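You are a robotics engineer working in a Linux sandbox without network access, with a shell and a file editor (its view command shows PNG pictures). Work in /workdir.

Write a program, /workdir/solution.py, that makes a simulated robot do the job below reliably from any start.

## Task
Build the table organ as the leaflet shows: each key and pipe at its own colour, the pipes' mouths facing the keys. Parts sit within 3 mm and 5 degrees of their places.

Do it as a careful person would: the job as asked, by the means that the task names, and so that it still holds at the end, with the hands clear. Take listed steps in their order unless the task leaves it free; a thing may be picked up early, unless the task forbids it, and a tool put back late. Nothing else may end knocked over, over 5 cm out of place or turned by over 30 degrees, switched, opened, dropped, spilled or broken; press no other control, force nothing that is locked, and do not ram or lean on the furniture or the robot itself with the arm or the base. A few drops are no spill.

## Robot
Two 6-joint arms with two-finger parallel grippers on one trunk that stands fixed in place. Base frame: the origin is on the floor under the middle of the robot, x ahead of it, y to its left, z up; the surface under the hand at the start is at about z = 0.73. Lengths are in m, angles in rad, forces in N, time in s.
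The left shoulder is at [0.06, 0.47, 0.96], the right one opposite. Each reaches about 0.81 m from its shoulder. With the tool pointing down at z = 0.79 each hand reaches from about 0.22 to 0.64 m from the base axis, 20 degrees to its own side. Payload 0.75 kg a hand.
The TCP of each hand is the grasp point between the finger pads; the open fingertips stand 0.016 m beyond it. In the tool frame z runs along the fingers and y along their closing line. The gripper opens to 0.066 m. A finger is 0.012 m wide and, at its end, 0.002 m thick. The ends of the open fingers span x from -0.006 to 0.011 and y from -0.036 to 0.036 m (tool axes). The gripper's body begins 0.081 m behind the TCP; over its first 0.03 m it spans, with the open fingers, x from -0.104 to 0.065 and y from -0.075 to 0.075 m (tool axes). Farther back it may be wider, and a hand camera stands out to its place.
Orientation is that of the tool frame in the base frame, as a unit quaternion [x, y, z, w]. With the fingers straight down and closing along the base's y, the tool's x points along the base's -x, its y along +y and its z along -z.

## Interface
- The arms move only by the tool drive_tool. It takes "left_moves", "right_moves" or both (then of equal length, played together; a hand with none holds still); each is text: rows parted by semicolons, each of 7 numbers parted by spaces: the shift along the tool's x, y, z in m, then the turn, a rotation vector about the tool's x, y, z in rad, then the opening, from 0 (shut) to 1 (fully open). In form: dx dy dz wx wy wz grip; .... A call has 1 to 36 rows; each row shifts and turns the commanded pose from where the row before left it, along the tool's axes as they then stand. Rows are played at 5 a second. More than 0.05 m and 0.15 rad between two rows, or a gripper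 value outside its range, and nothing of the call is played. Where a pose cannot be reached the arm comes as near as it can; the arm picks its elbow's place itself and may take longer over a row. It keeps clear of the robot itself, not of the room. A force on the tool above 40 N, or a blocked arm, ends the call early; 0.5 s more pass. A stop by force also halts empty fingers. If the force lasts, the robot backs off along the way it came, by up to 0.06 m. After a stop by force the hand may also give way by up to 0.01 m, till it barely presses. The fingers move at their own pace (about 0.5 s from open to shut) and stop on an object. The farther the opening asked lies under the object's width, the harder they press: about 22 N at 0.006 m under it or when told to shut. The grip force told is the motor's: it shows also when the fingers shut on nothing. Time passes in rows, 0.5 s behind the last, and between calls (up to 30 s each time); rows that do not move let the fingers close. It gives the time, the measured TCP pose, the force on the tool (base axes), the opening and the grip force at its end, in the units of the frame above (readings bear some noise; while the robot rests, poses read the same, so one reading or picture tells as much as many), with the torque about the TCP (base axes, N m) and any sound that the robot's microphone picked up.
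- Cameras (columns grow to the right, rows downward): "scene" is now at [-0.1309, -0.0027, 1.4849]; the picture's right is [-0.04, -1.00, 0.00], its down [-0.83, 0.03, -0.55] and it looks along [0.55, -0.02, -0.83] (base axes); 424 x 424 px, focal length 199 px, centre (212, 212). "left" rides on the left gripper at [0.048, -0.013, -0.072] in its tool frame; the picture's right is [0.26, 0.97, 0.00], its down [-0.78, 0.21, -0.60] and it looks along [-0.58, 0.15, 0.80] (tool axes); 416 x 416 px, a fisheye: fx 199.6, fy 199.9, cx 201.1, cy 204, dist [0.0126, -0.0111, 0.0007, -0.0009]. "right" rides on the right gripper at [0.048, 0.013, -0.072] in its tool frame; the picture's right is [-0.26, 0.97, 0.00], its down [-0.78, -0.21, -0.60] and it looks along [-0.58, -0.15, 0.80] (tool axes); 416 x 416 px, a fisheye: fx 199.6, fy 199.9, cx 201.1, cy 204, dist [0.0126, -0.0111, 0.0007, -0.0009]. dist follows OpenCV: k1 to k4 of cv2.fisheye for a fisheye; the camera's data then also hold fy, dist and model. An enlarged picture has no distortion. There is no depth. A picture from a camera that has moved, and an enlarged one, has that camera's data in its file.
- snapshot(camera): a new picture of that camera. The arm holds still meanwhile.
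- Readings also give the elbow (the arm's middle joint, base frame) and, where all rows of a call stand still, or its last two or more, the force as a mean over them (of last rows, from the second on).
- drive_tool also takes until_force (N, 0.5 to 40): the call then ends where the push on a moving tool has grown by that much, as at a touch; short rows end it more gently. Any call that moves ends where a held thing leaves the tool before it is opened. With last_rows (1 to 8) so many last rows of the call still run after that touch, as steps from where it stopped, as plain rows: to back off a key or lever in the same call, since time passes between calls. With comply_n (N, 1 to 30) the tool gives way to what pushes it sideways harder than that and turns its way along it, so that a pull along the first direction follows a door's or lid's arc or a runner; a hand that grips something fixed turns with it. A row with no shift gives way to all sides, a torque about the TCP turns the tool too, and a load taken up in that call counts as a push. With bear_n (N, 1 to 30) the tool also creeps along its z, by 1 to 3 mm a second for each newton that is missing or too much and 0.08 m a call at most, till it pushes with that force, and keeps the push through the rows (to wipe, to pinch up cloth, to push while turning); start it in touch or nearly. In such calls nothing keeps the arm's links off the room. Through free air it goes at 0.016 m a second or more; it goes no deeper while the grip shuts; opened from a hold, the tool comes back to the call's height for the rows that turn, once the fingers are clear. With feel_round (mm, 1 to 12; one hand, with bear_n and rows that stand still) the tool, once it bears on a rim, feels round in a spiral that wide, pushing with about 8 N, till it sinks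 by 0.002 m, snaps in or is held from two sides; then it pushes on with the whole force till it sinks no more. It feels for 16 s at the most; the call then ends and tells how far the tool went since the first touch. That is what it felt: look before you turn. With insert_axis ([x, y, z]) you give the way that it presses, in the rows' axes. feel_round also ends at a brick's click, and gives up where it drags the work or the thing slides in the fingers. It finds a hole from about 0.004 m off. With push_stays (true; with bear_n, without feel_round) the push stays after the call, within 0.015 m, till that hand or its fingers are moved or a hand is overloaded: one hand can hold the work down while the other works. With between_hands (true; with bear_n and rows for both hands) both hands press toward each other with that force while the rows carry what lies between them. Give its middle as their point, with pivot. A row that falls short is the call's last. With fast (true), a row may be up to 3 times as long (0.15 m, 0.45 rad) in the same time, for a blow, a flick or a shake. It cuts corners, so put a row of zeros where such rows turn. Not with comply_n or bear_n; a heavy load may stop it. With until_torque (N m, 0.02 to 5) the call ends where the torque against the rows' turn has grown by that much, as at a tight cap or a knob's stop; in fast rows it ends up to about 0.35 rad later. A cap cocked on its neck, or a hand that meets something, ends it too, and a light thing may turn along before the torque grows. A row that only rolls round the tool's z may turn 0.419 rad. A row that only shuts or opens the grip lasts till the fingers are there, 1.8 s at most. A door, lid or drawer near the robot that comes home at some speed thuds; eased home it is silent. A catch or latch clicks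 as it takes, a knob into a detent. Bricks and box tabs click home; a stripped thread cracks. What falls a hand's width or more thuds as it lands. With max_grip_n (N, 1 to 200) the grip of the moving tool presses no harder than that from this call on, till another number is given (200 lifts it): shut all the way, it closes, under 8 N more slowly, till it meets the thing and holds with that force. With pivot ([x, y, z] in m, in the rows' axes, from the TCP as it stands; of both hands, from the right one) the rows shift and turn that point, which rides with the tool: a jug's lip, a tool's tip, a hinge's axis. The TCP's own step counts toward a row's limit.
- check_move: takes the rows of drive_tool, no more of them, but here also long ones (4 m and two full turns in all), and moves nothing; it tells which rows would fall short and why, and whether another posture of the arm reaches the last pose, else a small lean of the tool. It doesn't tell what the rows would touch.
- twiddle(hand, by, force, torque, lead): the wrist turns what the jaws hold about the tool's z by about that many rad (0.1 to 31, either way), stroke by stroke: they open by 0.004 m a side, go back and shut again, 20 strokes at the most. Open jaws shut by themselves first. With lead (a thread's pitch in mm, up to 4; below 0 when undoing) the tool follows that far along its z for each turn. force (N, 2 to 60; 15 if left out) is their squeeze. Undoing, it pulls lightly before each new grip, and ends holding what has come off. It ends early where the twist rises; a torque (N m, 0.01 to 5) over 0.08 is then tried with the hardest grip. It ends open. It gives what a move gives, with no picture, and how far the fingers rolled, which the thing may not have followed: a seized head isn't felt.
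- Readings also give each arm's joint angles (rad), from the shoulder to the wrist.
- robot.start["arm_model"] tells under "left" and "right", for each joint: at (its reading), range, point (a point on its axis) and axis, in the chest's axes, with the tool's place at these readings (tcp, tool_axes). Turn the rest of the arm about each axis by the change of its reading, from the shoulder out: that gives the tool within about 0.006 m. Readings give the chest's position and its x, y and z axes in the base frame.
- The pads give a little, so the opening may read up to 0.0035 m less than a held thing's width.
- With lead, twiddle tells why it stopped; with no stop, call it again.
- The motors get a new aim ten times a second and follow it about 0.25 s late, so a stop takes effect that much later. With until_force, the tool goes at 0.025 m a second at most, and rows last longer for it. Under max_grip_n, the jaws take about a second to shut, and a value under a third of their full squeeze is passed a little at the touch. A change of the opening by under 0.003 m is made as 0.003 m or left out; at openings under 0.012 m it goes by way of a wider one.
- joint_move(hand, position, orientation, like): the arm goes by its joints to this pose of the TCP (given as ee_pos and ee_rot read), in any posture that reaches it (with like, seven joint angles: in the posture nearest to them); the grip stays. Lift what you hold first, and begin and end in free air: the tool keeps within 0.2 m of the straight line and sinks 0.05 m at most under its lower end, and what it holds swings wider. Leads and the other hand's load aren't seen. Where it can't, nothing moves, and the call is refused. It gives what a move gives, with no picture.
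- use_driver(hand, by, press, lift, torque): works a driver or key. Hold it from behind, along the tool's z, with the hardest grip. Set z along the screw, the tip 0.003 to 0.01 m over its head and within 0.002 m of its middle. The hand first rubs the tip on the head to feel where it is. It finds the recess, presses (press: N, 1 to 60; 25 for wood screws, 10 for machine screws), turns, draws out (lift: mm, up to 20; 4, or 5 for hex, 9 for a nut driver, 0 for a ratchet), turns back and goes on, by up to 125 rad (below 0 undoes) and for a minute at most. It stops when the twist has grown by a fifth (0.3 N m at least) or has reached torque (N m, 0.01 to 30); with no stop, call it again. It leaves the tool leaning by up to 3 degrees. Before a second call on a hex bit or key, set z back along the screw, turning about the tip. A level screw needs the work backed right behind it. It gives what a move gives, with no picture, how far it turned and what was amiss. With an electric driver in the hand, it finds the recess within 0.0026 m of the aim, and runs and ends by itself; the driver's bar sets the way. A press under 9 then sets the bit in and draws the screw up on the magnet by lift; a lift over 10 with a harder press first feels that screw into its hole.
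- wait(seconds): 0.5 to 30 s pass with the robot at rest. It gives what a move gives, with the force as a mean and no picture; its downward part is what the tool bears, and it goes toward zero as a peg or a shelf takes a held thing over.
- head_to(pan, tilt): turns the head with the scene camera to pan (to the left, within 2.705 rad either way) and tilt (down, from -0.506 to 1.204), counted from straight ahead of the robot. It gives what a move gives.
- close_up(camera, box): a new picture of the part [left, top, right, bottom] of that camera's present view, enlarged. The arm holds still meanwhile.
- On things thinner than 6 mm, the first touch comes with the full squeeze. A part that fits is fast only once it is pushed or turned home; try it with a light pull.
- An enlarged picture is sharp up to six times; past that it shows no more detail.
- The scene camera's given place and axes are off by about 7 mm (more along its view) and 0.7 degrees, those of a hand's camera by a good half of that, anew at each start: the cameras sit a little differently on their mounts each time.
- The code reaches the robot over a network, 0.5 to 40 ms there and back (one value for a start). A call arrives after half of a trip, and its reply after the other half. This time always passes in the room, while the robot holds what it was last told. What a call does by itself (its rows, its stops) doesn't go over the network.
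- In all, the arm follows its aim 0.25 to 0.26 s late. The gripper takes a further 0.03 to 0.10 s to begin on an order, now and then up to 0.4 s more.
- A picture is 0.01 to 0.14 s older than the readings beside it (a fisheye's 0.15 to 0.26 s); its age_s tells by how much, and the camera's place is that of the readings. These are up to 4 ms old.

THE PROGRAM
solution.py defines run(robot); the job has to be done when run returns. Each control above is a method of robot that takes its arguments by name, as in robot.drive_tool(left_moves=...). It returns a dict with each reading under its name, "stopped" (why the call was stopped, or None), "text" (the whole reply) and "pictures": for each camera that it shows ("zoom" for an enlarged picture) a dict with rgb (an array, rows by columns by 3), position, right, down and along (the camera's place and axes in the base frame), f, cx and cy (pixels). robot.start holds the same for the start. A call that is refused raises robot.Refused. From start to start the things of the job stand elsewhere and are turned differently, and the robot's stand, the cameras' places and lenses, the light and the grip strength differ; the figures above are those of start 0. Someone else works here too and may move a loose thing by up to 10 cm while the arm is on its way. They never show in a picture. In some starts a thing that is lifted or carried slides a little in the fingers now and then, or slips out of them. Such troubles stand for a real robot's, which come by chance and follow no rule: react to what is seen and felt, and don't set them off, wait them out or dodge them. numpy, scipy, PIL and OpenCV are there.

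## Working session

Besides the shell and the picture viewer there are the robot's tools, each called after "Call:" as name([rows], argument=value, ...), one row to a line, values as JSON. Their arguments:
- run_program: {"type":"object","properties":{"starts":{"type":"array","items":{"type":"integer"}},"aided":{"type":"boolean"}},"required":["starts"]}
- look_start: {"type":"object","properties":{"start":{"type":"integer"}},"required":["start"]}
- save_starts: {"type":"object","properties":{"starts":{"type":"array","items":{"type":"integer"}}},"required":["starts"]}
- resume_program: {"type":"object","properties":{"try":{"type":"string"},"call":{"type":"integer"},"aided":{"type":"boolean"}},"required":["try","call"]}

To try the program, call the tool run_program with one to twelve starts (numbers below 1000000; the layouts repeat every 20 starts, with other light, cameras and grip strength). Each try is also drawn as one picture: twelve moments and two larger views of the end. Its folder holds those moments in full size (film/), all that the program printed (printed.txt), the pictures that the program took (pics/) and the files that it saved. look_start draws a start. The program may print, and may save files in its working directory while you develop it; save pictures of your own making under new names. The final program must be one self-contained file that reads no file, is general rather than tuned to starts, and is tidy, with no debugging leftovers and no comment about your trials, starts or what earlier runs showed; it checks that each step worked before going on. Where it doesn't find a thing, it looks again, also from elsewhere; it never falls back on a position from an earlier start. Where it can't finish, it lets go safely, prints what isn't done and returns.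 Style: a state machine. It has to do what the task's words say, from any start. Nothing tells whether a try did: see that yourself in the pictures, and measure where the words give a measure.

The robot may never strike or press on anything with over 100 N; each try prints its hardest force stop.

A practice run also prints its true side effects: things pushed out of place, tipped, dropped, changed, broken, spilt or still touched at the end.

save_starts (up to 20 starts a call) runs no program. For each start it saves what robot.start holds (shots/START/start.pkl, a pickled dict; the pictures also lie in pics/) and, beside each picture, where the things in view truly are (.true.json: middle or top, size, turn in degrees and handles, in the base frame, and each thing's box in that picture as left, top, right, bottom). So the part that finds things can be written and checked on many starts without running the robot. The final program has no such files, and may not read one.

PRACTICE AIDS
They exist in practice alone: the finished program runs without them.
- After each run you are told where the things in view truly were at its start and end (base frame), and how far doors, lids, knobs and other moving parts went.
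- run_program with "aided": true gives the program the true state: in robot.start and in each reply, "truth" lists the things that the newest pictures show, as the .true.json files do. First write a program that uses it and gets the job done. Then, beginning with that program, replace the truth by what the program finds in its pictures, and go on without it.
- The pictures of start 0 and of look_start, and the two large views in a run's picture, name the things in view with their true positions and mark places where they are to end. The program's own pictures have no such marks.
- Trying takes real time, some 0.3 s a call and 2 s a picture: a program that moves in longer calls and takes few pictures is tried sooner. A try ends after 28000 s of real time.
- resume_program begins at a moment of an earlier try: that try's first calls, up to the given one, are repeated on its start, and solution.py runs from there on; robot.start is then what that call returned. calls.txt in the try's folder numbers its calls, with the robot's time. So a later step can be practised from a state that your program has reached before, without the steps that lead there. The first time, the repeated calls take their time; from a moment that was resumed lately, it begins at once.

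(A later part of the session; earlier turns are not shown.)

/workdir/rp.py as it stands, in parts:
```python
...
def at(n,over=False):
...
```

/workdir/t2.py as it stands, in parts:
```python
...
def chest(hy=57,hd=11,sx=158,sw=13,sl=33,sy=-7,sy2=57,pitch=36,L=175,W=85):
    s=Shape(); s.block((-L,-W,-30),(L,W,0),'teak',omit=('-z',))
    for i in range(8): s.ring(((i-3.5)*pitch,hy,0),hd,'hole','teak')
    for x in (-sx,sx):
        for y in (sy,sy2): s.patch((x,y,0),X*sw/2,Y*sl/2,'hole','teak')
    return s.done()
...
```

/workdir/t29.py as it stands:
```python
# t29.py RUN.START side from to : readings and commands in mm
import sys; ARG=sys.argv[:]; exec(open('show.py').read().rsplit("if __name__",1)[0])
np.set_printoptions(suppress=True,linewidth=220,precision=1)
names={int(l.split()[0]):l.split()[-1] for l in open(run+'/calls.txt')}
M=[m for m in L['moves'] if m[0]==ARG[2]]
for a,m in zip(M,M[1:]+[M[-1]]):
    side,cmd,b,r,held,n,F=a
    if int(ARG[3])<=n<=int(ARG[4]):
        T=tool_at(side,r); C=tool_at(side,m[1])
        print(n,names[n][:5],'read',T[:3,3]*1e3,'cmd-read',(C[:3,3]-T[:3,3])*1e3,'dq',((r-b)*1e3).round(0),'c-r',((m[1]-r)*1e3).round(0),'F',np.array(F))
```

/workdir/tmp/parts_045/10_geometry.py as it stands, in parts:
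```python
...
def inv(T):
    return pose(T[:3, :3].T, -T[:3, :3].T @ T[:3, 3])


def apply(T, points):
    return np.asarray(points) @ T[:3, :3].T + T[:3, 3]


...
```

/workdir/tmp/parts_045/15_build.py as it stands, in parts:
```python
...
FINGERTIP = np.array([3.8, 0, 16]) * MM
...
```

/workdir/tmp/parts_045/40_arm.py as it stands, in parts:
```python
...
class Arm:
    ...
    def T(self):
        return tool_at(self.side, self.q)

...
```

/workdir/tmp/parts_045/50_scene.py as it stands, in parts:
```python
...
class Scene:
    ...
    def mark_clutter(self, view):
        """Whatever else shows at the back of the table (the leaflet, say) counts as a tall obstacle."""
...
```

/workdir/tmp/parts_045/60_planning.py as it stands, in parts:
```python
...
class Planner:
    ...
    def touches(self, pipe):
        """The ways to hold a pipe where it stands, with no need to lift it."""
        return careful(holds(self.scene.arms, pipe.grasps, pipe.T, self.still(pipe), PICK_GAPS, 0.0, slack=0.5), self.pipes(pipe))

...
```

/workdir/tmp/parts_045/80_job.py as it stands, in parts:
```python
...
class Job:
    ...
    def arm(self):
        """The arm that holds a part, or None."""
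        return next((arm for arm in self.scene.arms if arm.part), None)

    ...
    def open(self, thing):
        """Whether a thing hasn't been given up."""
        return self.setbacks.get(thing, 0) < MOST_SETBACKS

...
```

```bash
cd /workdir && cat > t70.py <<'EOF'
import glob,re,numpy as np
rows=[]
for f in sorted(glob.glob('runs/0[34]*/full.txt')):
    L=open(f).read().splitlines(); kind=None; last=None
    for l in L:
        m=re.match(r'\[\d+ \d+s\] \w+ (\w+):',l)
        if m: kind=m[1]; seq=[]
        m=re.match(r'   (\d+) \[(.*?)\] \[(.*?)\] rot \[(.*?)\]',l)
        if m and kind=='pipe':
            v=np.array(' '.join(m.groups()[1:]).split(),float)
            if last is not None and 39<last[2]<49 and v[2]<38: rows.append((f[5:19],int(m[1]),last,v))
            last=v
z=np.array([r[3][2] for r in rows]); print(len(z),np.histogram(z,[-9,1,2,3,4,5,6,7,8,9,10,12,20,40])[0])
for r in rows:
    if r[3][2]>4: print(r[0],r[1],r[2][[0,1,6,7]],r[3][[0,1,2,3,4,6,7]])
V=np.array([r[3] for r in rows]); print(V.std(0).round(2))
EOF
python t70.py | cut -c1-130
```

```text
922 [715 110   5   9   5   2   3  20  22   4   3  10  14]
030_start82/fu 1498 [ 0.2  0.9 -0.1 -0.1] [ 1.8 -1.3 14.3  1.8 -1.6  0.6 -0. ]
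030_start83/fu 941 [-0.6 -0.2 -0.1  0.1] [ 1.   1.   7.9  1.1  1.4 -0.8  0.2]
030_start87/fu 877 [-0.3  0.5  0.3 -0.1] [-0.3  0.8  8.6  0.1  0.7  0.2  0.7]
030_start87/fu 994 [-0.3 -0.9 -0.2  0.1] [ 0.5  2.2 12.6  0.3  1.5  1.3 -0.5]
030_start88/fu 917 [ 0.9  1.1  0.3 -0.3] [ 0.8  1.7 11.9  0.5  1.1  1.2 -0.5]
030_start88/fu 936 [ 0.6 -0.7 -0.1 -0.1] [ 0.8  1.5 12.3  0.7  1.   1.  -0.2]
030_start88/fu 954 [ 0.1 -0.2 -0.1 -0.1] [ 0.9  1.4  9.5  0.7  1.1  0.5 -0.4]
030_start88/fu 973 [ 0.3 -0.6 -0.1 -0.2] [ 0.8  1.5 12.5  0.6  1.1  0.8 -0.4]
030_start92/fu 1303 [-0.1 -0.1 -0.4 -0.1] [-2.4 -2.  32.2 -1.6 -1.3 -1.2  1.5]
030_start92/fu 1323 [-0.1 -0.7 -0.1 -0.2] [ 0.3 -2.4 33.1  0.9 -1.5 -1.7  1.1]
030_start92/fu 1342 [-0.5 -0.7 -0.5  0. ] [ 2.4  1.5 32.6  4.1  0.2  2.6  3.4]
030_start92/fu 1406 [ 0.6 -0.5 -0.7 -0.3] [-0.4 -1.9 29.1 -1.1 -1.8 -0.2 -1.4]
030_start93/fu 947 [-0.2 -0.3  0.   0. ] [ 0.9  4.9 11.3  0.9  4.4  0.9  0. ]
030_start93/fu 969 [ 0.4 -0.6 -0.4  0. ] [ 1.1  0.3  6.4  0.8  0.2  0.3 -0.6]
030_start93/fu 1020 [-0.9  0.   0.   0.1] [-0.4  1.4 13.5 -0.2  1.6 -0.3  0.4]
030_start93/fu 1039 [ 0.2 -0.2 -0.1 -0.1] [-0.1  1.  13.3  0.   1.2 -0.4  0.2]
030_start93/fu 1057 [-0.9  1.1  0.2  0.2] [-0.1  1.2 13.8  0.   1.1  0.   0.3]
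030_start93/fu 1115 [-0.1  0.7  0.2  0. ] [ 0.4  1.4 12.3  0.3  1.5 -0.2 -0.1]
030_start93/fu 1132 [-0.1  0.1 -0.1 -0.1] [ 0.3  1.2 12.3  0.2  1.4 -0.3 -0.2]
030_start95/fu 924 [ 0.9 -0.7 -0.  -0. ] [ 0.5 -0.9  4.3  0.5 -0.8 -0.3 -0.2]
030_start96/fu 1054 [ 0.8  0.8  0.1 -0.1] [-0.1  0.2  6.9 -0.1  0.2 -0.   0. ]
030_start97/fu 1067 [-0.1 -0.8 -0.1  0.1] [ 0.5  0.4  7.3  0.4  0.1  0.6 -0.2]
031_start100/f 1401 [-0.3  0.4 -0.   0. ] [ 0.7 -2.6 10.1  0.7 -2.1 -0.8  0.1]
031_start100/f 1592 [ 0.4  0.3  0.4 -0.2] [ 1.6 -0.5  9.9  1.4 -0.9  0.9 -0.4]
031_start101/f 1154 [ 0.2 -0.4  0.  -0. ] [-0.5  0.3  7.8 -0.8  0.9 -1.1 -0.6]
031_start101/f 1306 [ 0.3 -0.6  0.  -0.1] [-1.4 -0.2  8.5 -1.3  0.5 -1.4  0.1]
031_start102/f 1413 [-0.1  0.6 -0.1  0.1] [-0.8  0.9  8.  -0.9  1.1 -0.4 -0.1]
031_start103/f 932 [ 0.6  0.8  0.1 -0.2] [ 0.8  0.7  8.3  0.8  1.  -0.6  0. ]
031_start107/f 725 [ 0.4 -0.8 -0.8 -0.1] [-0.4  0.9  9.2 -0.6  0.4  1.  -0.4]
031_start112/f 1173 [ 0.  -0.4 -0.1  0.1] [-1.4  1.   7.6 -1.   1.2 -0.4  0.7]
032_start105/f 890 [ 0.5  0.6  0.3 -0.2] [ 0.8  0.8  8.   0.6  1.1 -0.6 -0.3]
032_start105/f 908 [-0.1  0.2  0.1  0. ] [ 0.3  0.8  7.8  0.4  1.2 -0.7  0.2]
032_start110/f 955 [-0.2  0.4  0.  -0. ] [-0.6  0.6  7.6 -0.3  1.1 -0.9  0.5]
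032_start129/f 1079 [-0.6  0.7  0.1 -0. ] [-4.1 -2.7  5.3 -3.6 -2.2 -1.   1. ]
032_start129/f 1133 [-0.1  0.7  0.2 -0.1] [-5.4 -1.9  5.9 -4.9 -1.8 -0.2  1.1]
032_start158/f 1075 [-0.6 -0.4 -0.1  0. ] [-1.1 -0.6  8.  -1.4 -1.   0.6 -0.5]
033_start169/f 791 [ 1.3  1.   0.2 -0.2] [ 1.3 -0.6  4.5  1.1 -0.1 -0.8 -0.2]
033_start174/f 1041 [ 0.3 -0.8 -0.3 -0.1] [-1.4 -1.1  7.2 -1.4 -1.2  0.2  0.1]
033_start174/f 1133 [-0.2 -1.  -0.4 -0. ] [-0.9 -0.5  7.1 -1.  -0.7  0.3 -0.2]
033_start180/f 1175 [ 0.9  0.2 -0.  -0.2] [ 58.    0.   14.2  46.3  -0.2   0.6 -23. ]
033_start189/f 896 [-0.6 -0.4 -0.2 -0. ] [ 0.6 -0.5  6.2  0.6  0.  -1.  -0.1]
034_start201/f 1350 [-0.4  0.3  0.2 -0. ] [-1.   0.5  8.4 -0.9  0.6 -0.1  0.2]
034_start201/f 1377 [ 0.1  0.8  0.1 -0. ] [-0.7  0.5  8.5 -0.8  1.1 -1.1 -0.3]
034_start201/f 1396 [-0.1  0.6  0.2  0. ] [-1.   0.3  8.5 -1.1  1.  -1.4 -0.3]
034_start202/f 1239 [-0.1  0.4  0.2  0.1] [-0.9  0.3  8.2 -0.9  0.7 -0.7 -0.1]
034_start202/f 1271 [-0.4 -0.7 -0.   0.1] [-0.6  0.3  8.  -0.9  0.6 -0.6 -0.5]
034_start202/f 1347 [0.1 0.2 0.2 0. ] [-0.6  0.5  8.4 -0.8  0.9 -0.8 -0.5]
034_start202/f 1364 [ 0.8 -0.2 -0.  -0.2] [-0.4  0.6  8.3 -0.7  1.  -0.9 -0.6]
034_start202/f 1381 [-0.2  0.7  0.1  0.1] [-0.7  0.8  8.2 -0.7  0.9 -0.2  0. ]
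034_start204/f 754 [ 0.8 -0.1  0.  -0.2] [-1.   0.3  8.2 -0.8  0.5 -0.4  0.4]
034_start204/f 931 [0.  0.2 0.2 0. ] [ 1.1  0.3  8.8  1.1  0.7 -0.7 -0. ]
034_start217/f 1186 [-0.1  0.   0.1 -0.2] [-0.6  0.8  7.9 -0.6  1.4 -1.3 -0.1]
035_start207/f 1592 [ 0.2 -0.8  0.1 -0.3] [-0.9  0.6  8.8 -1.1  0.8 -0.4 -0.4]
035_start212/f 1099 [ 0.6 -0.4 -0.2 -0.1] [-1.1  1.5  7.9 -0.9  1.5 -0.1  0.6]
035_start212/f 1178 [ 0.3  0.3  0.2 -0.1] [-0.6  1.1  7.3 -0.4  1.2 -0.2  0.5]
035_start216/f 1148 [-0.7  0.6  0.1  0.2] [-0.9  0.9  7.8 -0.7  1.2 -0.6  0.4]
035_start216/f 1230 [-1.   0.5  0.2  0.1] [-0.7  1.3  7.8 -0.5  1.5 -0.5  0.4]
035_start216/f 1322 [-0.1 -0.7 -0.3 -0.1] [-0.7  0.4  7.7 -0.7  0.7 -0.7  0.1]
035_start229/f 768 [-0.5 -0.9 -0.3  0.1] [ 0.3 -0.7  4.2  0.2 -0.8  0.2 -0.2]
035_start229/f 947 [ 0.9  0.4 -0.  -0.1] [ 0.8 -0.4  4.3  0.7 -0.3 -0.2 -0.2]
035_start229/f 1414 [ 0.3 -0.3 -0.  -0. ] [ 0.9  0.3  8.6  0.8  0.3  0.  -0.1]
036_start207/f 1279 [-0.1  0.1 -0.2 -0. ] [-1.1  0.5  8.5 -1.1  0.8 -0.6 -0. ]
036_start221/f 794 [ 0.1  0.3 -0.8  0.2] [ 0.4 -0.8  8.5  0.7 -0.4 -0.8  0.5]
036_start221/f 1533 [ 0.5  0.9  0.3 -0.2] [-0.7  0.9  8.5 -0.7  1.  -0.2  0. ]
036_start228/f 679 [-0.2  0.2  0.1  0. ] [ 0.1  0.9  8.4 -0.2  0.9 -0.1 -0.6]
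036_start228/f 884 [-0.6 -0.3 -0.   0. ] [ 0.4  0.5  4.6  0.2  0.3  0.3 -0.4]
036_start232/f 2795 [ 0.1 -0.8  0.   0. ] [-0.2  2.2  7.1 -0.3  2.3 -0.4 -0.2]
036_start232/f 2884 [ 0.2 -0.2  0.2 -0.1] [ 0.9  1.8  7.7  0.3  2.2 -0.8 -1.1]
044_start1024/ 1391 [-0.3  0.4  0.3 -0.2] [-0.7  1.4  7.9 -0.9  1.7 -0.5 -0.4]
044_start1082/ 1233 [ 0.1  0.6  0.3 -0.2] [-0.6  0.9  7.6 -0.6  1.1 -0.3 -0. ]
044_start1082/ 1307 [ 0.7  0.4  0.2 -0. ] [-0.8  0.4  7.8 -0.7  0.7 -0.4  0.3]
045_start242/f 1468 [ 0.2 -0.1  0.1  0. ] [-0.9  0.7  7.6 -1.1  1.2 -1.1 -0.4]
045_start245/f 1401 [-0.3  0.1  0.2 -0.2] [-0.8  0.3  9.  -1.1  1.  -1.3 -0.5]
045_start245/f 1717 [ -2.  -15.2  -6.6  -0.3] [ -2.5 -13.4  37.9  -2.2 -10.   -6.5   0.6]
045_start245/f 2503 [ 1.   3.1  1.7 -0.1] [ 1.3  7.2 37.8  1.1  7.3 -0.3 -0.2]
045_start245/f 2518 [ 0.5  1.5  1.6 -0.1] [ 1.4  6.7 37.9  1.3  6.9 -0.3 -0.1]
045_start245/f 2566 [-1.   1.2 -0.1 -0.1] [ 0.9  5.2 31.5  1.3  4.8  0.7  0.8]
045_start245/f 2640 [ 0.1 -0.2 -0.  -0.3] [-0.   8.9 20.7  0.6  9.9 -1.9  1.1]
045_start245/f 2750 [ 1.2 -1.5 -0.2 -0.4] [ 1.2  4.9 31.7  0.7  4.9 -0.2 -1.1]
045_start245/f 2858 [-0.9 -1.   0.1  0.1] [ 1.9 10.3 27.5  2.2  9.8  0.9  0.6]
045_start245/f 2893 [ 0.8 -0.9 -0.1 -0.1] [ 1.9  9.7 28.2  2.1  9.4  0.5  0.3]
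045_start245/f 2973 [-0.  -0.2 -0.2 -0. ] [ 1.2 -4.6 25.1  0.7 -2.3 -4.3 -0.9]
045_start245/f 3052 [ 0.3  0.8  0.1 -0.2] [ 0.8  4.1 26.5  0.3  4.   0.2 -1. ]
[2.07 1.08 4.39 1.69 1.   4.38 0.46 0.85 5.93]
```

```bash
cd /workdir && cat > t71.py <<'EOF'
import glob,re,numpy as np
rows=[]
for f in sorted(glob.glob('runs/03[2-9]*/full.txt')+glob.glob('runs/04*/full.txt')):
    if 'start245' in f or '036_start232' in f: continue
    L=open(f).read().splitlines(); kind=None; last=None; cur=None
    for l in L:
        m=re.match(r'\[\d+ \d+s\] (\w+) (\w+):',l)
        if m: kind=m[2]; name=m[1]+' '+m[2]; cur=None
        m=re.match(r'   (\d+) \[(.*?)\] \[(.*?)\] rot \[(.*?)\]',l)
        if m and kind=='pipe':
            v=np.array(' '.join(m.groups()[1:]).split(),float)
            if last is not None and 39<last[2]<49 and v[2]<38: cur=[f[5:19],int(m[1]),v,[]]; rows.append(cur)
            last=v
        m=re.match(r'   onchest (\d+) (\w+ pipe) \[(.*?)\]',l)
        if m and cur and m[2]==name and int(m[1])<cur[1]+14: cur[3].append((np.array(m[3].split(),float),'BAD' in l))
for lo,hi in((-9,1),(1,2),(2,6),(6,9)):
    R=[r for r in rows if lo<=r[2][2]<hi and r[3]]
    print(lo,hi,len(R),'bad',sum(r[3][-1][1] for r in R),'high',sum(r[3][-1][0][2]>3 for r in R))
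R=[r for r in rows if r[2][2]<2 and r[3]]
t=np.array([np.hypot(*r[2][6:8]) for r in R]); b=np.array([r[3][-1][1] for r in R])
for lo,hi in((0,.3),(.3,.6),(.6,.9),(.9,1.3),(1.3,9)): k=(t>=lo)&(t<hi); print('tilt',lo,hi,k.sum(),b[k].sum())
print([ (r[0][4:],r[2][6:8].tolist(),r[3][-1][0][3:5].tolist()) for r in R if r[3][-1][1]][:14])
EOF
python t71.py | cut -c1-900; grep -c straightened runs/04[45]*/full.txt | cut -d: -f2 | tr '\n' ' '
```

```text
-9 1 526 bad 40 high 0
1 2 82 bad 8 high 0
2 6 18 bad 3 high 0
6 9 23 bad 3 high 0
tilt 0 0.3 196 19
tilt 0.3 0.6 305 20
tilt 0.6 0.9 79 4
tilt 0.9 1.3 21 2
tilt 1.3 9 7 3
[('start105/f', [0.4, -0.1], [-1.6, 1.1]), ('start106/f', [-0.3, 0.5], [-1.6, 1.6]), ('start110/f', [-0.2, 0.3], [-0.7, 1.7]), ('start129/f', [0.1, 0.2], [-0.5, -0.2]), ('start131/f', [0.2, -0.4], [1.0, -1.7]), ('start138/f', [0.1, -0.1], [0.6, 1.4]), ('start167/f', [-0.4, -0.0], [-1.7, 1.0]), ('start167/f', [-0.2, -0.5], [-1.6, 0.1]), ('start174/f', [-0.3, -0.2], [2.0, 0.7]), ('start178/f', [0.4, -0.2], [1.5, -1.6]), ('start189/f', [-1.2, 0.3], [-1.7, -0.4]), ('start177/f', [-0.3, 0.6], [-1.4, 1.2]), ('start201/f', [-0.2, 0.4], [1.3, -1.0]), ('start203/f', [0.0, -0.0], [-1.2, 0.0])]
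0 0 0 1 1 1 0 1 1 0 3 2 1 0 2 0 1 0 0 3 2 1 0 2 
```

```bash
cd /workdir && grep -n "def finger_points" -B2 -A26 parts/15_build.py | cut -c1-150; cat > t72.py <<'EOF'
exec(open('rp.py').read())
w,v=at(1476,True); sc=w.scene; sc.mark_clutter(v)
for p in sc.parts: 
    if p.kind=='pipe': p.seat=inv(sc.chest.T)@p.T
for p in sc.parts[10:]:
    hs=w.planner.touches(p); print(p.name,len(hs))
    for h in hs[:4]: print('    ',h.arm.side,(apply(h.grasp.T,FINGERTIP)*1e3).round(0),h.grasp.T[:3,2].round(1),h.grasp.T[:3,1].round(1),h.gap,h.stand_off,round(h.cost,1))
EOF
python t72.py 45.245
```

```text
71-
72-
73:def finger_points(opening):
74-    """Points on the surface of both fingers, in the tool frame."""
75-    return np.vstack([(FINGER_SURFACE + Y * opening / 2) * (1, side, 1) for side in (-1, 1)])
76-
77-
78-def finger_track(opening, length):
79-    """The fingers' points, and those that their tips pass on the way in."""
80-    points = finger_points(opening)
81-    tips = points[points[:, 2] > 0.011]
82-    return np.vstack([points] + [tips - Z * back for back in np.linspace(0, length, 6)[1:]])
83-
84-
85-def finger_boxes(opening):
86-    ends = FINGER_SLICES + Y * opening / 2
87-    return Boxes.of(*ends, *ends * (1, -1, 1))
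88-
89-
90-def finger_model():
91-    points, slices = [], []
92-    for near, far in zip(FINGER_DEPTHS, FINGER_DEPTHS[1:]):
93-        x0, x1, y0, y1 = finger_section(near)
94-        points += [(x, y, 16 - near) for x in (x0, (x0 + x1) / 2, x1) for y in (y0, y1)]
95-        x0, x1, y0, y1 = finger_section((near + far) / 2)
96-        slices.append([(x0, y0, 16 - far), (x1, y1, 16 - near)])
97-    return np.array(points) * MM, np.array(slices) * MM
98-
99-
red pipe 58
     left [  0.   0. 194.] [ 0.8  0.  -0.6] [ 0. -1.  0.] 0.016 0.05 0.3
     left [  0.   0. 194.] [ 0.8  0.  -0.6] [0. 1. 0.] 0.016 0.05 0.3
     left [  0.   0. 174.] [ 0.8  0.  -0.6] [ 0. -1.  0.] 0.016 0.05 0.4
     left [  0.   0. 174.] [ 0.8  0.  -0.6] [0. 1. 0.] 0.016 0.05 0.4
orange pipe 18
     left [  0.   0. 136.] [ 1.   0.  -0.2] [ 0. -1.  0.] 0.016 0.08 18.0
     left [  0.   0. 136.] [ 1.   0.  -0.2] [0. 1. 0.] 0.016 0.08 18.0
     left [  0.   0. 136.] [ 0.9  0.  -0.4] [0. 1. 0.] 0.016 0.08 18.1
     left [  0.   0. 136.] [ 0.9  0.  -0.4] [ 0. -1.  0.] 0.016 0.08 18.3
yellow pipe 28
     left [  0.  -5. 163.] [ 0.   1.  -0.2] [1. 0. 0.] 0.007 0.05 14.4
     right [  0.  -5. 163.] [ 0.   1.  -0.2] [1. 0. 0.] 0.007 0.05 14.4
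     left [  0.  -5. 143.] [ 0.   1.  -0.2] [1. 0. 0.] 0.007 0.05 14.5
     right [  0.  -5. 143.] [ 0.   1.  -0.2] [1. 0. 0.] 0.007 0.05 14.5
green pipe 5
     right [  0.   0. 155.] [-0.8  0.  -0.6] [ 0. -1.  0.] 0.016 0.05 8.2
     right [  0.   0. 135.] [-0.8  0.  -0.6] [ 0. -1.  0.] 0.016 0.05 9.5
     right [  0.   0. 156.] [-0.9  0.  -0.4] [ 0. -1.  0.] 0.016 0.05 10.0
     right [  0.   0. 155.] [-0.8  0.  -0.6] [0. 1. 0.] 0.016 0.05 10.6
teal pipe 11
     right [  0.   0. 142.] [-0.8  0.  -0.6] [ 0. -1.  0.] 0.016 0.05 0.4
     right [  0.   0. 142.] [-0.8  0.  -0.6] [0. 1. 0.] 0.016 0.05 2.3
     right [ 0.  0. 99.] [-0.6  0.  -0.8] [ 0. -1.  0.] 0.016 0.05 5.1
     right [  0.   0. 121.] [-0.6  0.  -0.8] [ 0. -1.  0.] 0.016 0.05 5.4
blue pipe 57
     right [  0.   0. 130.] [-0.6  0.  -0.8] [ 0. -1.  0.] 0.016 0.05 0.3
     right [  0.   0. 130.] [-0.6  0.  -0.8] [0. 1. 0.] 0.016 0.05 2.6
     right [  0.  -5. 131.] [ 0.   0.9 -0.4] [1. 0. 0.] 0.007 0.05 2.7
     right [  0.  -5. 131.] [ 0.   0.8 -0.6] [1. 0. 0.] 0.007 0.05 2.8
purple pipe 52
     right [  0.   0. 118.] [-0.3  0.  -0.9] [ 0. -1.  0.] 0.016 0.05 0.7
     right [  0.   0. 118.] [-0.3  0.  -0.9] [0. 1. 0.] 0.016 0.05 2.4
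     right [  0.  -5. 122.] [ 0.   1.  -0.2] [-1.  0.  0.] 0.007 0.05 5.5
     right [  0.  -5. 102.] [ 0.   1.  -0.2] [-1.  0.  0.] 0.007 0.05 6.7
pink pipe 61
     right [  0.   0. 114.] [-0.3  0.  -0.9] [0. 1. 0.] 0.016 0.05 0.1
     right [  0.   0. 114.] [-0.3  0.  -0.9] [ 0. -1.  0.] 0.016 0.05 0.1
     right [ 0.  0. 94.] [-0.3  0.  -0.9] [ 0. -1.  0.] 0.016 0.05 0.2
     right [ 0.  0. 94.] [-0.3  0.  -0.9] [0. 1. 0.] 0.016 0.05 0.2
```

```bash
cd /workdir && awk '/^aside \[76\]/{f=1} f' runs/045_start258/full.txt | cut -c1-200 | sed -n 1,24p; sed -n 77,108p runs/045_start258/calls.txt | awk '{printf "%s:%s ",$1,$4}'; echo; python t29.py 45.258 left 80 104 2>&1 | cut -c1-200 | tail -30; python show.py 45.258 $(sed -n 77,140p runs/045_start258/calls.txt | awk '/snapshot/{printf "%s,",$1}' | sed 's/,$//') 4; grep -H "^aside.*key rail" runs/0[34]*/full.txt | cut -c6-20,30-170 | head -30
```

```text
aside [76] key rail left tip[ 0.  0. 25.] z[ 0.  -0.2 -1. ] x[-1.  0. -0.] q[ 1.1  0.6  1.7  0.2  0.9 -0.6] gap7 cost1.13
  REFUSED 95 joint_move it found no way there; nothing moved
  TEXT 95 t: 131.1 left_ee_pos: [0.2135, 0.0691, 0.7606] left_ee_rot: [0.716, 0.69, -0.065, -0.084] left_contact_force: [3.0, -5.2, -4.3] left_ft_torque: [-0.14, -0.04, 0.08] left_gripper_width: 0.038
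  REFUSED 96 joint_move it found no way there; nothing moved
  TEXT 96 t: 131.8 left_ee_pos: [0.2135, 0.0693, 0.7606] left_ee_rot: [0.716, 0.69, -0.065, -0.084] left_contact_force: [2.1, -5.7, -4.3] left_ft_torque: [-0.14, -0.06, 0.09] left_gripper_width: 0.038
Setback: the fingers missed the key rail.
survey [111] missing [] chest [535.96 -12.11] -176.3
pull [111] right tip[170.  56.  -7.] z[ 0.  0. -1.] x[-0.  1.  0.] q[ 0.9  0.7  1.4  0.   1.1 -0.7] gap7 cost0.18 [-110.83    2.02]
aside [111] key rail left tip[ 0.  0. 27.] z[ 0.  -0.4 -0.9] x[-1.  0. -0.] q[ 1.   0.7  1.6  0.4  1.1 -0.7] gap7 cost1.88
  REFUSED 122 joint_move it found no way there; nothing moved
  TEXT 122 t: 187.4 left_ee_pos: [0.21, 0.0637, 0.7817] left_ee_rot: [0.704, 0.679, -0.143, -0.15] left_contact_force: [1.4, 1.7, 24.7] left_ft_torque: [0.4, -0.26, -0.06] left_gripper_width: 0.037 le
  REFUSED 126 joint_move it found no way there; nothing moved
  REFUSED 130 joint_move it found no way there; nothing moved
Setback: the fingers missed the key rail.
survey [144] missing [] chest [535.97 -12.1 ] -176.3
pull [144] right tip[170.  56.  -7.] z[ 0.  0. -1.] x[-0.  1.  0.] q[ 0.9  0.7  1.4  0.   1.1 -0.7] gap7 cost0.18 [-110.83    2.02]
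aside [144] pipe rack left tip[ 0.  0. 28.] z[ 0.  0. -1.] x[1. 0. 0.] q[ 1.1  0.9  1.  -0.   1.2 -0.5] gap16 cost0.00
  closed [167] w31.0 off [-0.3  0.9 -0.4 -0.1 -0.1 -0.2]
  STOPPED 176 joint_move stopped (left hand): the held thing left the tool; the commanded pose is now the measured one
Setback: the left arm was stopped: stopped (left hand): the held thing left the tool; the commanded pose is now the measured one.
survey [183] missing ['pipe rack'] chest [535.98 -12.07] -176.3
looked [226] missing ['pipe rack']
pull [226] right tip[170.  56.  -7.] z[ 0.  0. -1.] x[-0.  1.  0.] q[ 0.9  0.7  1.4  0.   1.1 -0.7] gap7 cost0.18 [-110.84    2.02]
  closed [243] w10.6 off [-1.4  0.9 -0.7 -0.1  0.1 -0.1]
77:joint_move 78:joint_move 79:joint_move 80:joint_move 81:joint_move 82:drive_tool 83:wait 84:snapshot 85:joint_move 86:wait 87:snapshot 88:joint_move 89:wait 90:snapshot 91:joint_move 92:joint_move 93:wait 94:snapshot 95:drive_tool 96:drive_tool 97:wait 98:drive_tool 99:drive_tool 100:wait 101:drive_tool 102:drive_tool 103:joint_move 104:joint_move 105:joint_move 106:joint_move 107:joint_move 108:wait 
80 joint read [307.5  76.5 847.1] cmd-read [ 3.7 -4.   7.5] dq [ 420.  439. -145.  123.  105. -114.] c-r [ -2.  -7. -17.   1.   4.   3.] F [-5.6  6.6  0.1]
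81 joint read [228.6  70.8 817.9] cmd-read [ 3.2 -3.9 14.6] dq [ 149.  -62.  225.   33. -189.  105.] c-r [ -3. -36.   5.   2.  -8.   6.] F [ 3.4 -7.7 -2.6]
82 drive read [229.7  70.8 817.7] cmd-read [ 2.1 -4.  14.9] dq [-2. -2.  4.  0. -8.  4.] c-r [ -1. -34.   1.   2.  -0.   2.] F [ 3.4 -7.5 -3.6]
83 wait read [229.7  70.8 817.7] cmd-read [ 2.1 -4.  14.9] dq [0. 0. 0. 0. 0. 0.] c-r [ -1. -34.   1.   2.  -0.   2.] F [ 3.1 -8.1 -2.6]
85 joint read [224.3  71.3 779.9] cmd-read [-0.  -2.5  2.9] dq [ 12.  71.  23.   7. -89.  -6.] c-r [ 0. -8.  3.  8. -9. -5.] F [ 0.6 -1.4  1.9]
86 wait read [224.6  70.5 779.8] cmd-read [-0.3 -1.8  3. ] dq [ 0.  0.  0.  1. -4.  0.] c-r [ 0. -8.  3.  7. -5. -5.] F [ 0.8 -1.2  2.1]
88 joint read [223.6  67.8 773.7] cmd-read [-3.4  0.1 -6.2] dq [  2.  13.   1.  11. -23.  -8.] c-r [  6.   9.   9.   5. -19.  -3.] F [ 0.1  3.9 19.1]
89 wait read [223.3  67.6 773.8] cmd-read [-3.1  0.3 -6.2] dq [ 0.  0.  0.  2.  0. -2.] c-r [  6.   9.   9.   3. -19.  -1.] F [ 1.2  3.1 19.6]
91 joint read [224.8  65.1 773.9] cmd-read [ 0.8 -4.3 -1.2] dq [ 2.  3. -8. -6. -3.  7.] c-r [  6.   6.  -9.  -7. -10.  10.] F [-2.4  9.7 16.6]
92 joint read [219.6  64.2 773.2] cmd-read [ -1.8   2.8 -10.5] dq [ 7.  0.  5. 13. -2. -7.] c-r [  4.  18.  10.  -6. -22.   7.] F [-0.8  0.  19.4]
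93 wait read [215.1  68.2 759.4] cmd-read [ 2.7 -1.2  3.3] dq [  7.  26.  10.  -2. -19.   2.] c-r [-3. -8. -0. -4. -3.  5.] F [ 0.8 -1.9  2.7]
95 drive read [212.7  69.3 759.5] cmd-read [-3.5 -7.5 30. ] dq [ 5.  0.  0. -4.  9. 19.] c-r [ 15. -74.  11.  -4.  18.  17.] F [ 3.  -5.2 -4.3]
96 drive read [212.7  69.3 759.5] cmd-read [-8.7 -4.   8.5] dq [0. 0. 0. 0. 0. 0.] c-r [ 21. -28.  17.   5.  -9.  10.] F [ 2.1 -5.7 -4.3]
97 wait read [212.8  68.9 760.4] cmd-read [-8.9 -3.6  7.6] dq [ 0. -2.  0.  0.  0.  0.] c-r [ 21. -26.  17.   5.  -9.  10.] F [ 2.3 -5.2 -3.9]
98 drive read [214.   68.5 763.4] cmd-read [-10.   -3.2   4.6] dq [-2. -8.  2.  0.  0. -7.] c-r [ 23. -18.  15.   5.  -9.  17.] F [ 2.5 -5.2 -0.8]
99 drive read [214.   68.5 763.4] cmd-read [-10.   -3.2   4.6] dq [0. 0. 0. 0. 0. 2.] c-r [ 23. -18.  15.   5.  -9.  15.] F [ 2.2 -3.9 -0.6]
100 wait read [214.   68.5 763.4] cmd-read [-10.   -3.2   4.6] dq [0. 0. 0. 0. 0. 0.] c-r [ 23. -18.  15.   5.  -9.  15.] F [ 2.3 -4.1 -1.4]
101 drive read [213.9  68.9 762.9] cmd-read [-9.9 -3.6  5. ] dq [ 0.  0.  2.  0. -2.  1.] c-r [ 23. -18.  13.   5.  -7.  14.] F [ 4.2 -4.7 -0.9]
102 drive read [231.9  70.2 808.1] cmd-read [-4.3 -9.3 13.5] dq [-36. -81. -37. -22. 113.  -8.] c-r [ 18. -30.  -3.   2.  -7.  23.] F [-0.2  0.5 -5.2]
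103 joint read [231.3  70.2 858.8] cmd-read [ 5.2 -5.8 19. ] dq [  1. -90. -38. -11. 126.  28.] c-r [ -2. -35. -16.  -5.   4.   4.] F [ 0.1 -0.5 -4.3]
104 joint read [402.8 230.6 949.2] cmd-read [-0.2  1.4 12.1] dq [-520. -271.   87.  -90.   12.  -63.] c-r [ -1. -32.   4.  -5.   0.  -1.] F [ 7.5 -3.8 -0.5]
031_start109/fuide [75] key rail right tip[ 0.  0. 23.] z[ 0.  0. -1.] x[-1.  0.  0.] q[0.8 0.5 2.  0.  0.7 2.5] gap16 cost0.00
031_start118/fuide [74] key rail left tip[ 0.  0. 25.] z[ 0.  -0.2 -1. ] x[-1.  0. -0.] q[ 1.1  0.6  1.7  0.2  0.9 -0.6] gap16 cost0.75
032_start129/fuide [76] key rail right tip[ 0.  0. 23.] z[ 0.  0. -1.] x[-1.  0.  0.] q[0.8 0.5 2.  0.  0.7 2.5] gap16 cost0.00
032_start138/fuide [70] key rail left tip[ 0.  0. 25.] z[ 0.  -0.2 -1. ] x[-1.  0. -0.] q[ 1.1  0.6  1.7  0.2  0.9 -0.6] gap16 cost0.75
032_start158/fuide [74] key rail left tip[ 0.  0. 25.] z[ 0.  -0.2 -1. ] x[-1.  0. -0.] q[ 1.1  0.6  1.7  0.2  0.9 -0.6] gap16 cost0.75
033_start169/fuide [78] key rail right tip[ 0.  0. 23.] z[ 0.  0. -1.] x[-1.  0.  0.] q[0.8 0.5 2.  0.  0.7 2.5] gap16 cost0.00
033_start178/fuide [76] key rail left tip[ 0.  0. 25.] z[ 0.  -0.2 -1. ] x[-1.  0. -0.] q[ 1.1  0.6  1.7  0.2  0.9 -0.6] gap16 cost0.75
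033_start189/fuide [72] key rail right tip[ 0.  0. 23.] z[ 0.  0. -1.] x[-1.  0.  0.] q[0.8 0.5 2.  0.  0.7 2.5] gap16 cost0.00
033_start198/fuide [75] key rail left tip[ 0.  0. 25.] z[ 0.  -0.2 -1. ] x[-1.  0. -0.] q[ 1.1  0.6  1.7  0.2  0.9 -0.6] gap16 cost0.75
034_start209/fuide [79] key rail right tip[ 0.  0. 23.] z[ 0.  0. -1.] x[-1.  0.  0.] q[ 0.8  0.5  2.   0.   0.7 -0.6] gap16 cost0.00
034_start218/fuide [79] key rail left tip[ 0.  0. 25.] z[ 0.  -0.2 -1. ] x[-1.  0. -0.] q[ 1.1  0.6  1.7  0.2  0.9 -0.6] gap7 cost1.13
035_start229/fuide [79] key rail right tip[ 0.  0. 23.] z[ 0.  0. -1.] x[-1.  0.  0.] q[0.8 0.5 2.  0.  0.7 2.5] gap16 cost0.00
044_start1129/fside [80] key rail right tip[ 0.  0. 23.] z[ 0.  0. -1.] x[-1.  0.  0.] q[0.8 0.5 2.  0.  0.7 2.5] gap16 cost0.00
045_start1129/fside [80] key rail left tip[36.  0. 26.] z[-0.7  0.  -0.7] x[-0.7  0.   0.7] q[1.1 1.  1.  0.8 0.6 2. ] gap16 cost0.36
045_start249/fuide [74] key rail left tip[-36.   0.  26.] z[ 0.7  0.  -0.7] x[0.7 0.  0.7] q[1.1 1.  1.  0.8 0.6 2. ] gap16 cost0.37
045_start249/fuide [105] key rail right tip[ 0.  0. 23.] z[ 0.  0. -1.] x[1. 0. 0.] q[ 0.8  0.5  2.   0.   0.7 -0.6] gap16 cost0.00
045_start258/fuide [76] key rail left tip[ 0.  0. 25.] z[ 0.  -0.2 -1. ] x[-1.  0. -0.] q[ 1.1  0.6  1.7  0.2  0.9 -0.6] gap7 cost1.13
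045_start258/fuide [111] key rail left tip[ 0.  0. 27.] z[ 0.  -0.4 -0.9] x[-1.  0. -0.] q[ 1.   0.7  1.6  0.4  1.1 -0.7] gap7 cost1.88
045_start269/fuide [75] key rail right tip[ 0.  0. 23.] z[ 0.  0. -1.] x[-1.  0.  0.] q[0.8 0.5 2.  0.  0.7 2.5] gap16 cost0.00
```

View /workdir/tmp/show.png

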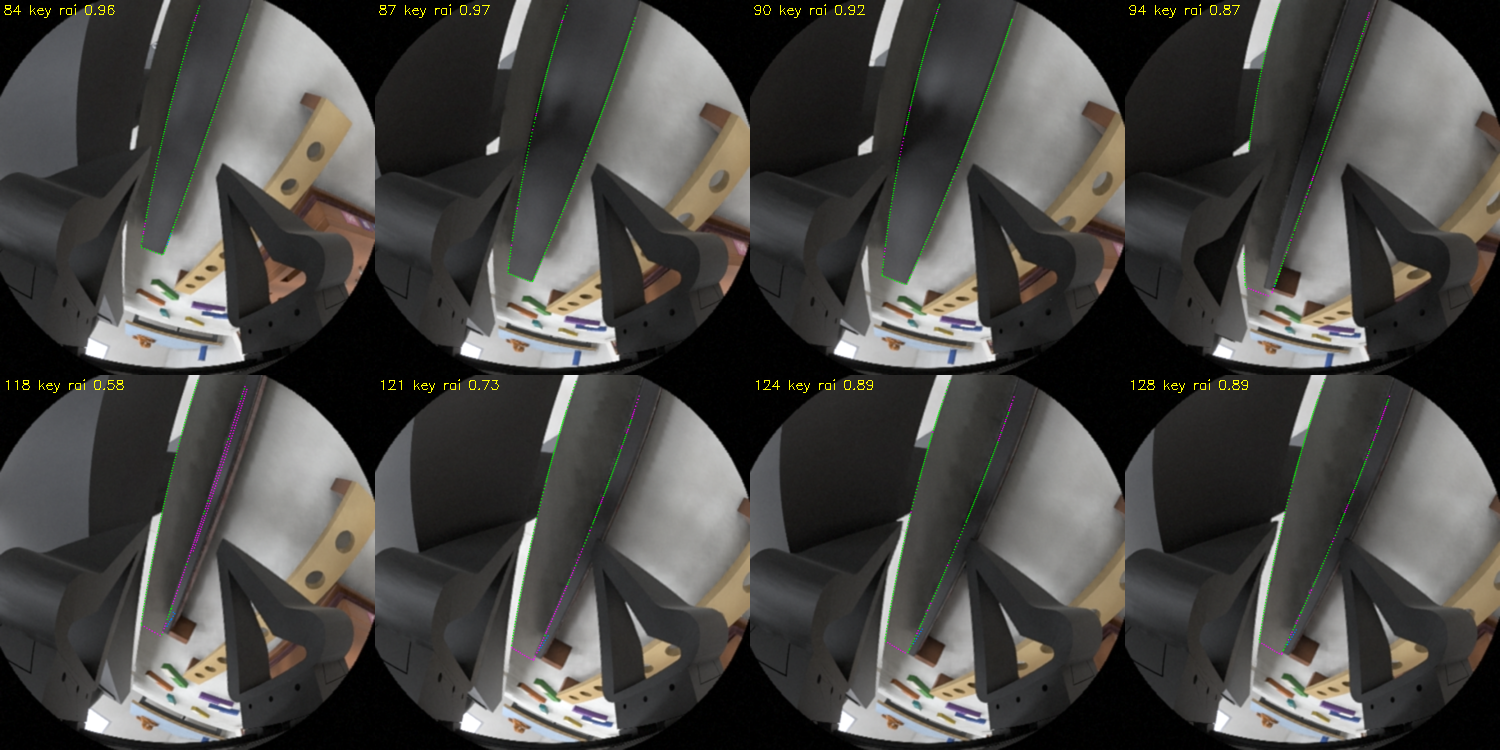

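```bash
cd /workdir && cat dev/debug.py | cut -c1-220; cat t29.py | cut -c1-250
```

```text
# ======== development only
import pickle, time, traceback, os, warnings
warnings.filterwarnings("ignore",message="Gimbal")
np.set_printoptions(suppress=True,linewidth=220,precision=2)
DBG={'n':0,'moves':[],'truth':{},'fits':[],'calls':0,'t':0,'pic':0}
def _tw(t):
    n=t['name']; w=n.split(); T=flat(*t['centre'],t['yaw']*DEG)
    if 'chest' in n: return 'chest',T@shift(z=.027),t['tilt']
    if 'rail' in n: return 'key rail',T@shift(z=-.0185),t['tilt']
    if 'rack' in n: return 'pipe rack',T@shift(z=-.02),t['tilt']
    if w[-1]=='key': return w[0]+' key',T@shift(z=-.008),t['tilt']
    if w[-1]=='pipe' and w[0] in COLOURS: return w[0]+' pipe',T@shift(0,.0015,-PIPE_HEIGHTS[COLOURS.index(w[0])]/2e3),t['tilt']
    return n,T,t['tilt']
class Spy:
    def __init__(s,r): s.r=r; s.start=r.start; s.Refused=r.Refused
    def __getattr__(s,n):
        def f(**k):
            DBG['calls']+=1
            try: r=getattr(s.r,n)(**k)
            except s.Refused as e: print('  REFUSED',DBG['calls'],n,str(e)[:200]); DBG['calls']-=1; raise
            DBG['t']=r.get('t',DBG['t']); DBG['reply']=r
            if r.get('pictures'): DBG['pic']=DBG['calls']
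            if r.get('stopped'): print('  STOPPED',DBG['calls'],n,r['stopped'])
            if n in('joint_move','drive_tool') and any(w in r['text'].lower() for w in('thud','short','click','heard')): print('  TEXT',DBG['calls'],r['text'][:260].replace('\n',' '))
            if 'truth' in r: DBG['truth']={a:(b,c) for a,b,c in map(_tw,r['truth'])}
            return r
        return f
def _wrap(cls,name,after):
    old=getattr(cls,name)
    def new(*a,**k):
        r=old(*a,**k); after(r,*a,**k); return r
    setattr(cls,name,new)
_old_note=Arm.note
def _note(s,reply):
    b=s.read; r=_old_note(s,reply); DBG['moves'].append((s.side,s.command.copy(),b,s.read.copy(),s.part is not None,DBG['calls'],reply[s.side+'_contact_force'])); return r
Arm.note=_note
_old_locate=locate
def locate(view,shape,T,cov,cover,tries=2):
    f=_old_locate(view,shape,T,cov,cover,tries); DBG['last']=(T,cov,cover,f.T.copy(),f.share,f.found); return f
def _measured(r,scene,view,thing,*a,**k):
    T,cov,cover,Tf,share,found=DBG['last']
    DBG['fits'].append(dict(pic=DBG['pic'],name=thing.name,T0=T,cov=cov,cover=(cover.T.astype('f4'),cover.half.astype('f4')),T=Tf,share=share,found=found,cam=view.T,ok=r is not None,truth=DBG['truth'].get(thing.name),whi
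    if r is None and DBG.get('loud') and found>=20 and share>.3: print('   nofit',DBG['pic'],thing.name,'%.2f'%share,found)
_wrap(Scene,'measure',_measured)
def _sighted(D,w,arm):
    p=arm.part; home=min(p.homes,key=lambda H:apart(H,D)[1]); m=(apply(D,p.feet)-apply(home,p.feet))*1e3; F=DBG['fits'][-4:]; tr=''
    if p.name in DBG['truth'] and 'chest' in DBG['truth']: tr='true %s'%((inv(DBG['truth']['chest'][0])@DBG['truth'][p.name][0]@inv(home))[:3,3]*0+(apply(inv(DBG['truth']['chest'][0])@DBG['truth'][p.name][0],p.feet.mean(
    print('   %d'%DBG['pic'],m[0].round(1),m[1].round(1),'rot',(to_twist(inv(home)@D)[3:]/DEG).round(1),' '.join('%.2f'%f['share'] for f in F),tr)
_wrap(Worker,'sight_over_chest',_sighted)
def _desc(h): 
    g=h.grasp.T; return '%s tip%s z%s x%s q%s gap%.0f cost%.2f'%(h.arm.side,(apply(g,FINGERTIP)*1e3).round(0),g[:3,2].round(1),g[:3,0].round(1),h.qs[0].round(1),h.gap*1e3,h.cost)
_wrap(Planner,'first_hold',lambda h,s,p,*a:print('[%d %.0fs] %s:'%(DBG['calls'],DBG['t'],p.name),_desc(h)))
_wrap(Planner,'next_holds',lambda hs,s,a:print('  next [%d]'%DBG['calls'],' | '.join(_desc(h) for h in hs)))
_wrap(Planner,'pull',lambda r,s:r and print('pull [%d]'%DBG['calls'],_desc(r[0]),(r[1].T-r[0].T)[:2,3]*1e3))
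_wrap(Planner,'aside_hold',lambda h,s,p,k:print('aside [%d]'%DBG['calls'],p.name,_desc(h)))
_wrap(Worker,'set_down',lambda r,w,a,k:print('  set down [%d]'%DBG['calls'],a.T[:3,3]*1e3))
_wrap(Worker,'close_on',lambda r,w,h,p,*a:print('  closed [%d] w%.1f'%(DBG['calls'],h.arm.width*1e3),'off',(to_twist(inv(h.grasp.T)@r)/np.r_[[MM]*3,[DEG]*3]).round(1)))
_wrap(Worker,'calibrate',lambda r,w:print('calibrated [%d]'%DBG['calls'],[(a.offset*1e3).round(0) for a in w.scene.arms],[(to_twist(inv(CAMERA_MOUNTS[a.side])@a.mount)*1e3).round(1) for a in w.scene.arms],(to_twist(w.sce
_wrap(Worker,'straighten',lambda r,w,h,p:print('  straightened [%d]'%DBG['calls'],p.name,_desc(h)))
_old_slid=slid
def slid(view,shape,fit,cov,cover):
    o=_old_slid(view,shape,fit,cov,cover)
    if apart(o.T,fit.T)[0]>.005: print('  SLID',DBG['pic'],'%.0fmm %.2f/%d -> %.2f/%d'%(apart(o.T,fit.T)[0]*1e3,fit.share,fit.found,o.share,o.found))
    return o
def _verified(r,job):
    p=job.part; H=p.home_near(p.seat); print('  SEATED [%d]'%DBG['calls'],p.name,(to_twist(inv(H)@p.seat)/np.r_[[MM]*3,[DEG]*3]).round(1),'%.2f'%DBG['fits'][-1]['share'])
def _found(r,w,view,p):
    D=r[1]
    F=DBG['fits'][-2:]
    print('   onchest %d'%DBG['pic'],p.name,None if D is None else (to_twist(inv(p.home_near(D))@D)/np.r_[[MM]*3,[DEG]*3]).round(1),' '.join('%.2f/%d'%(f['share'],f['found']) for f in F),'' if D is not None and in_place(
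_wrap(Worker,'find_on_chest',_found)
_wrap(Job,'survey',lambda r,j:print('survey [%d] missing'%DBG['calls'],[t.name for t in j.scene.missing()],'chest',j.scene.chest.T[:2,3]*1e3,'%.1f'%(yaw_of(j.scene.chest.T)/DEG)))
_wrap(Job,'look_around',lambda r,j:print('looked [%d] missing'%DBG['calls'],[t.name for t in j.scene.missing()]))
def _skip(r,j,robot):
    for i,p in enumerate(j.scene.parts):
        if i not in TODO: j.setbacks[p]=MOST_SETBACKS
_wrap(Job,'__init__',_skip)
_wrap(Job,'count',lambda r,j,t:isinstance(t,(Trouble,str)) or traceback.print_exc(file=__import__('sys').stdout))
_wrap(Scene,'identify',lambda r,sc,v,t,*a,**k:np.allclose(r,np.eye(4)) or print('  TWIN',DBG['pic'],t.name,(to_twist(r)[3:]/DEG).round(0),t.support))
_wrap(Scene,'discover',lambda r,sc,v,t,f:t.handled and print('  found',DBG['pic'],t.name,(t.T[:3,3]*1e3).round(0),(Rotation.from_matrix(t.T[:3,:3]).as_euler('ZXY')/DEG).round(0),'%.2f'%f.share,t.support))
_wrap(Worker,'near_view',lambda v,w,p:print('  near',DBG['pic'],p.name,'facing %.2f'%p.front.facing(inv(v.T)@p.T,Boxes()).mean()))
_wrap(Worker,'examine',lambda r,w,p:len(p.support)>1 and print('  examined',p.name,p.support))
TODO=range(18)
QUIET=True
_old_run=run
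def run(robot):
    import sys,io
    t=time.time(); out=sys.stdout; DBG['loud']=1; sys.stdout=open('full.txt','w',buffering=1)
    try: _old_run(Spy(robot))
    except Exception: traceback.print_exc(file=__import__('sys').stdout)
    pickle.dump({k:DBG[k] for k in('moves','fits')},open('log.pkl','wb')); print('real %.0fs cpu %.0fs'%(time.time()-t,time.process_time()))
    sys.stdout.close(); sys.stdout=out; txt=open('full.txt').read().splitlines()
    print('\n'.join([l[:150] for l in txt[:-3] if l.startswith(('Setback','Traceback'))][:12]+[l[:200] for l in txt[-2:-1]]))
# t29.py RUN.START side from to : readings and commands in mm
import sys; ARG=sys.argv[:]; exec(open('show.py').read().rsplit("if __name__",1)[0])
np.set_printoptions(suppress=True,linewidth=220,precision=1)
names={int(l.split()[0]):l.split()[-1] for l in open(run+'/calls.txt')}
M=[m for m in L['moves'] if m[0]==ARG[2]]
for a,m in zip(M,M[1:]+[M[-1]]):
    side,cmd,b,r,held,n,F=a
    if int(ARG[3])<=n<=int(ARG[4]):
        T=tool_at(side,r); C=tool_at(side,m[1])
        print(n,names[n][:5],'read',T[:3,3]*1e3,'cmd-read',(C[:3,3]-T[:3,3])*1e3,'dq',((r-b)*1e3).round(0),'c-r',((m[1]-r)*1e3).round(0),'F',np.array(F))
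```

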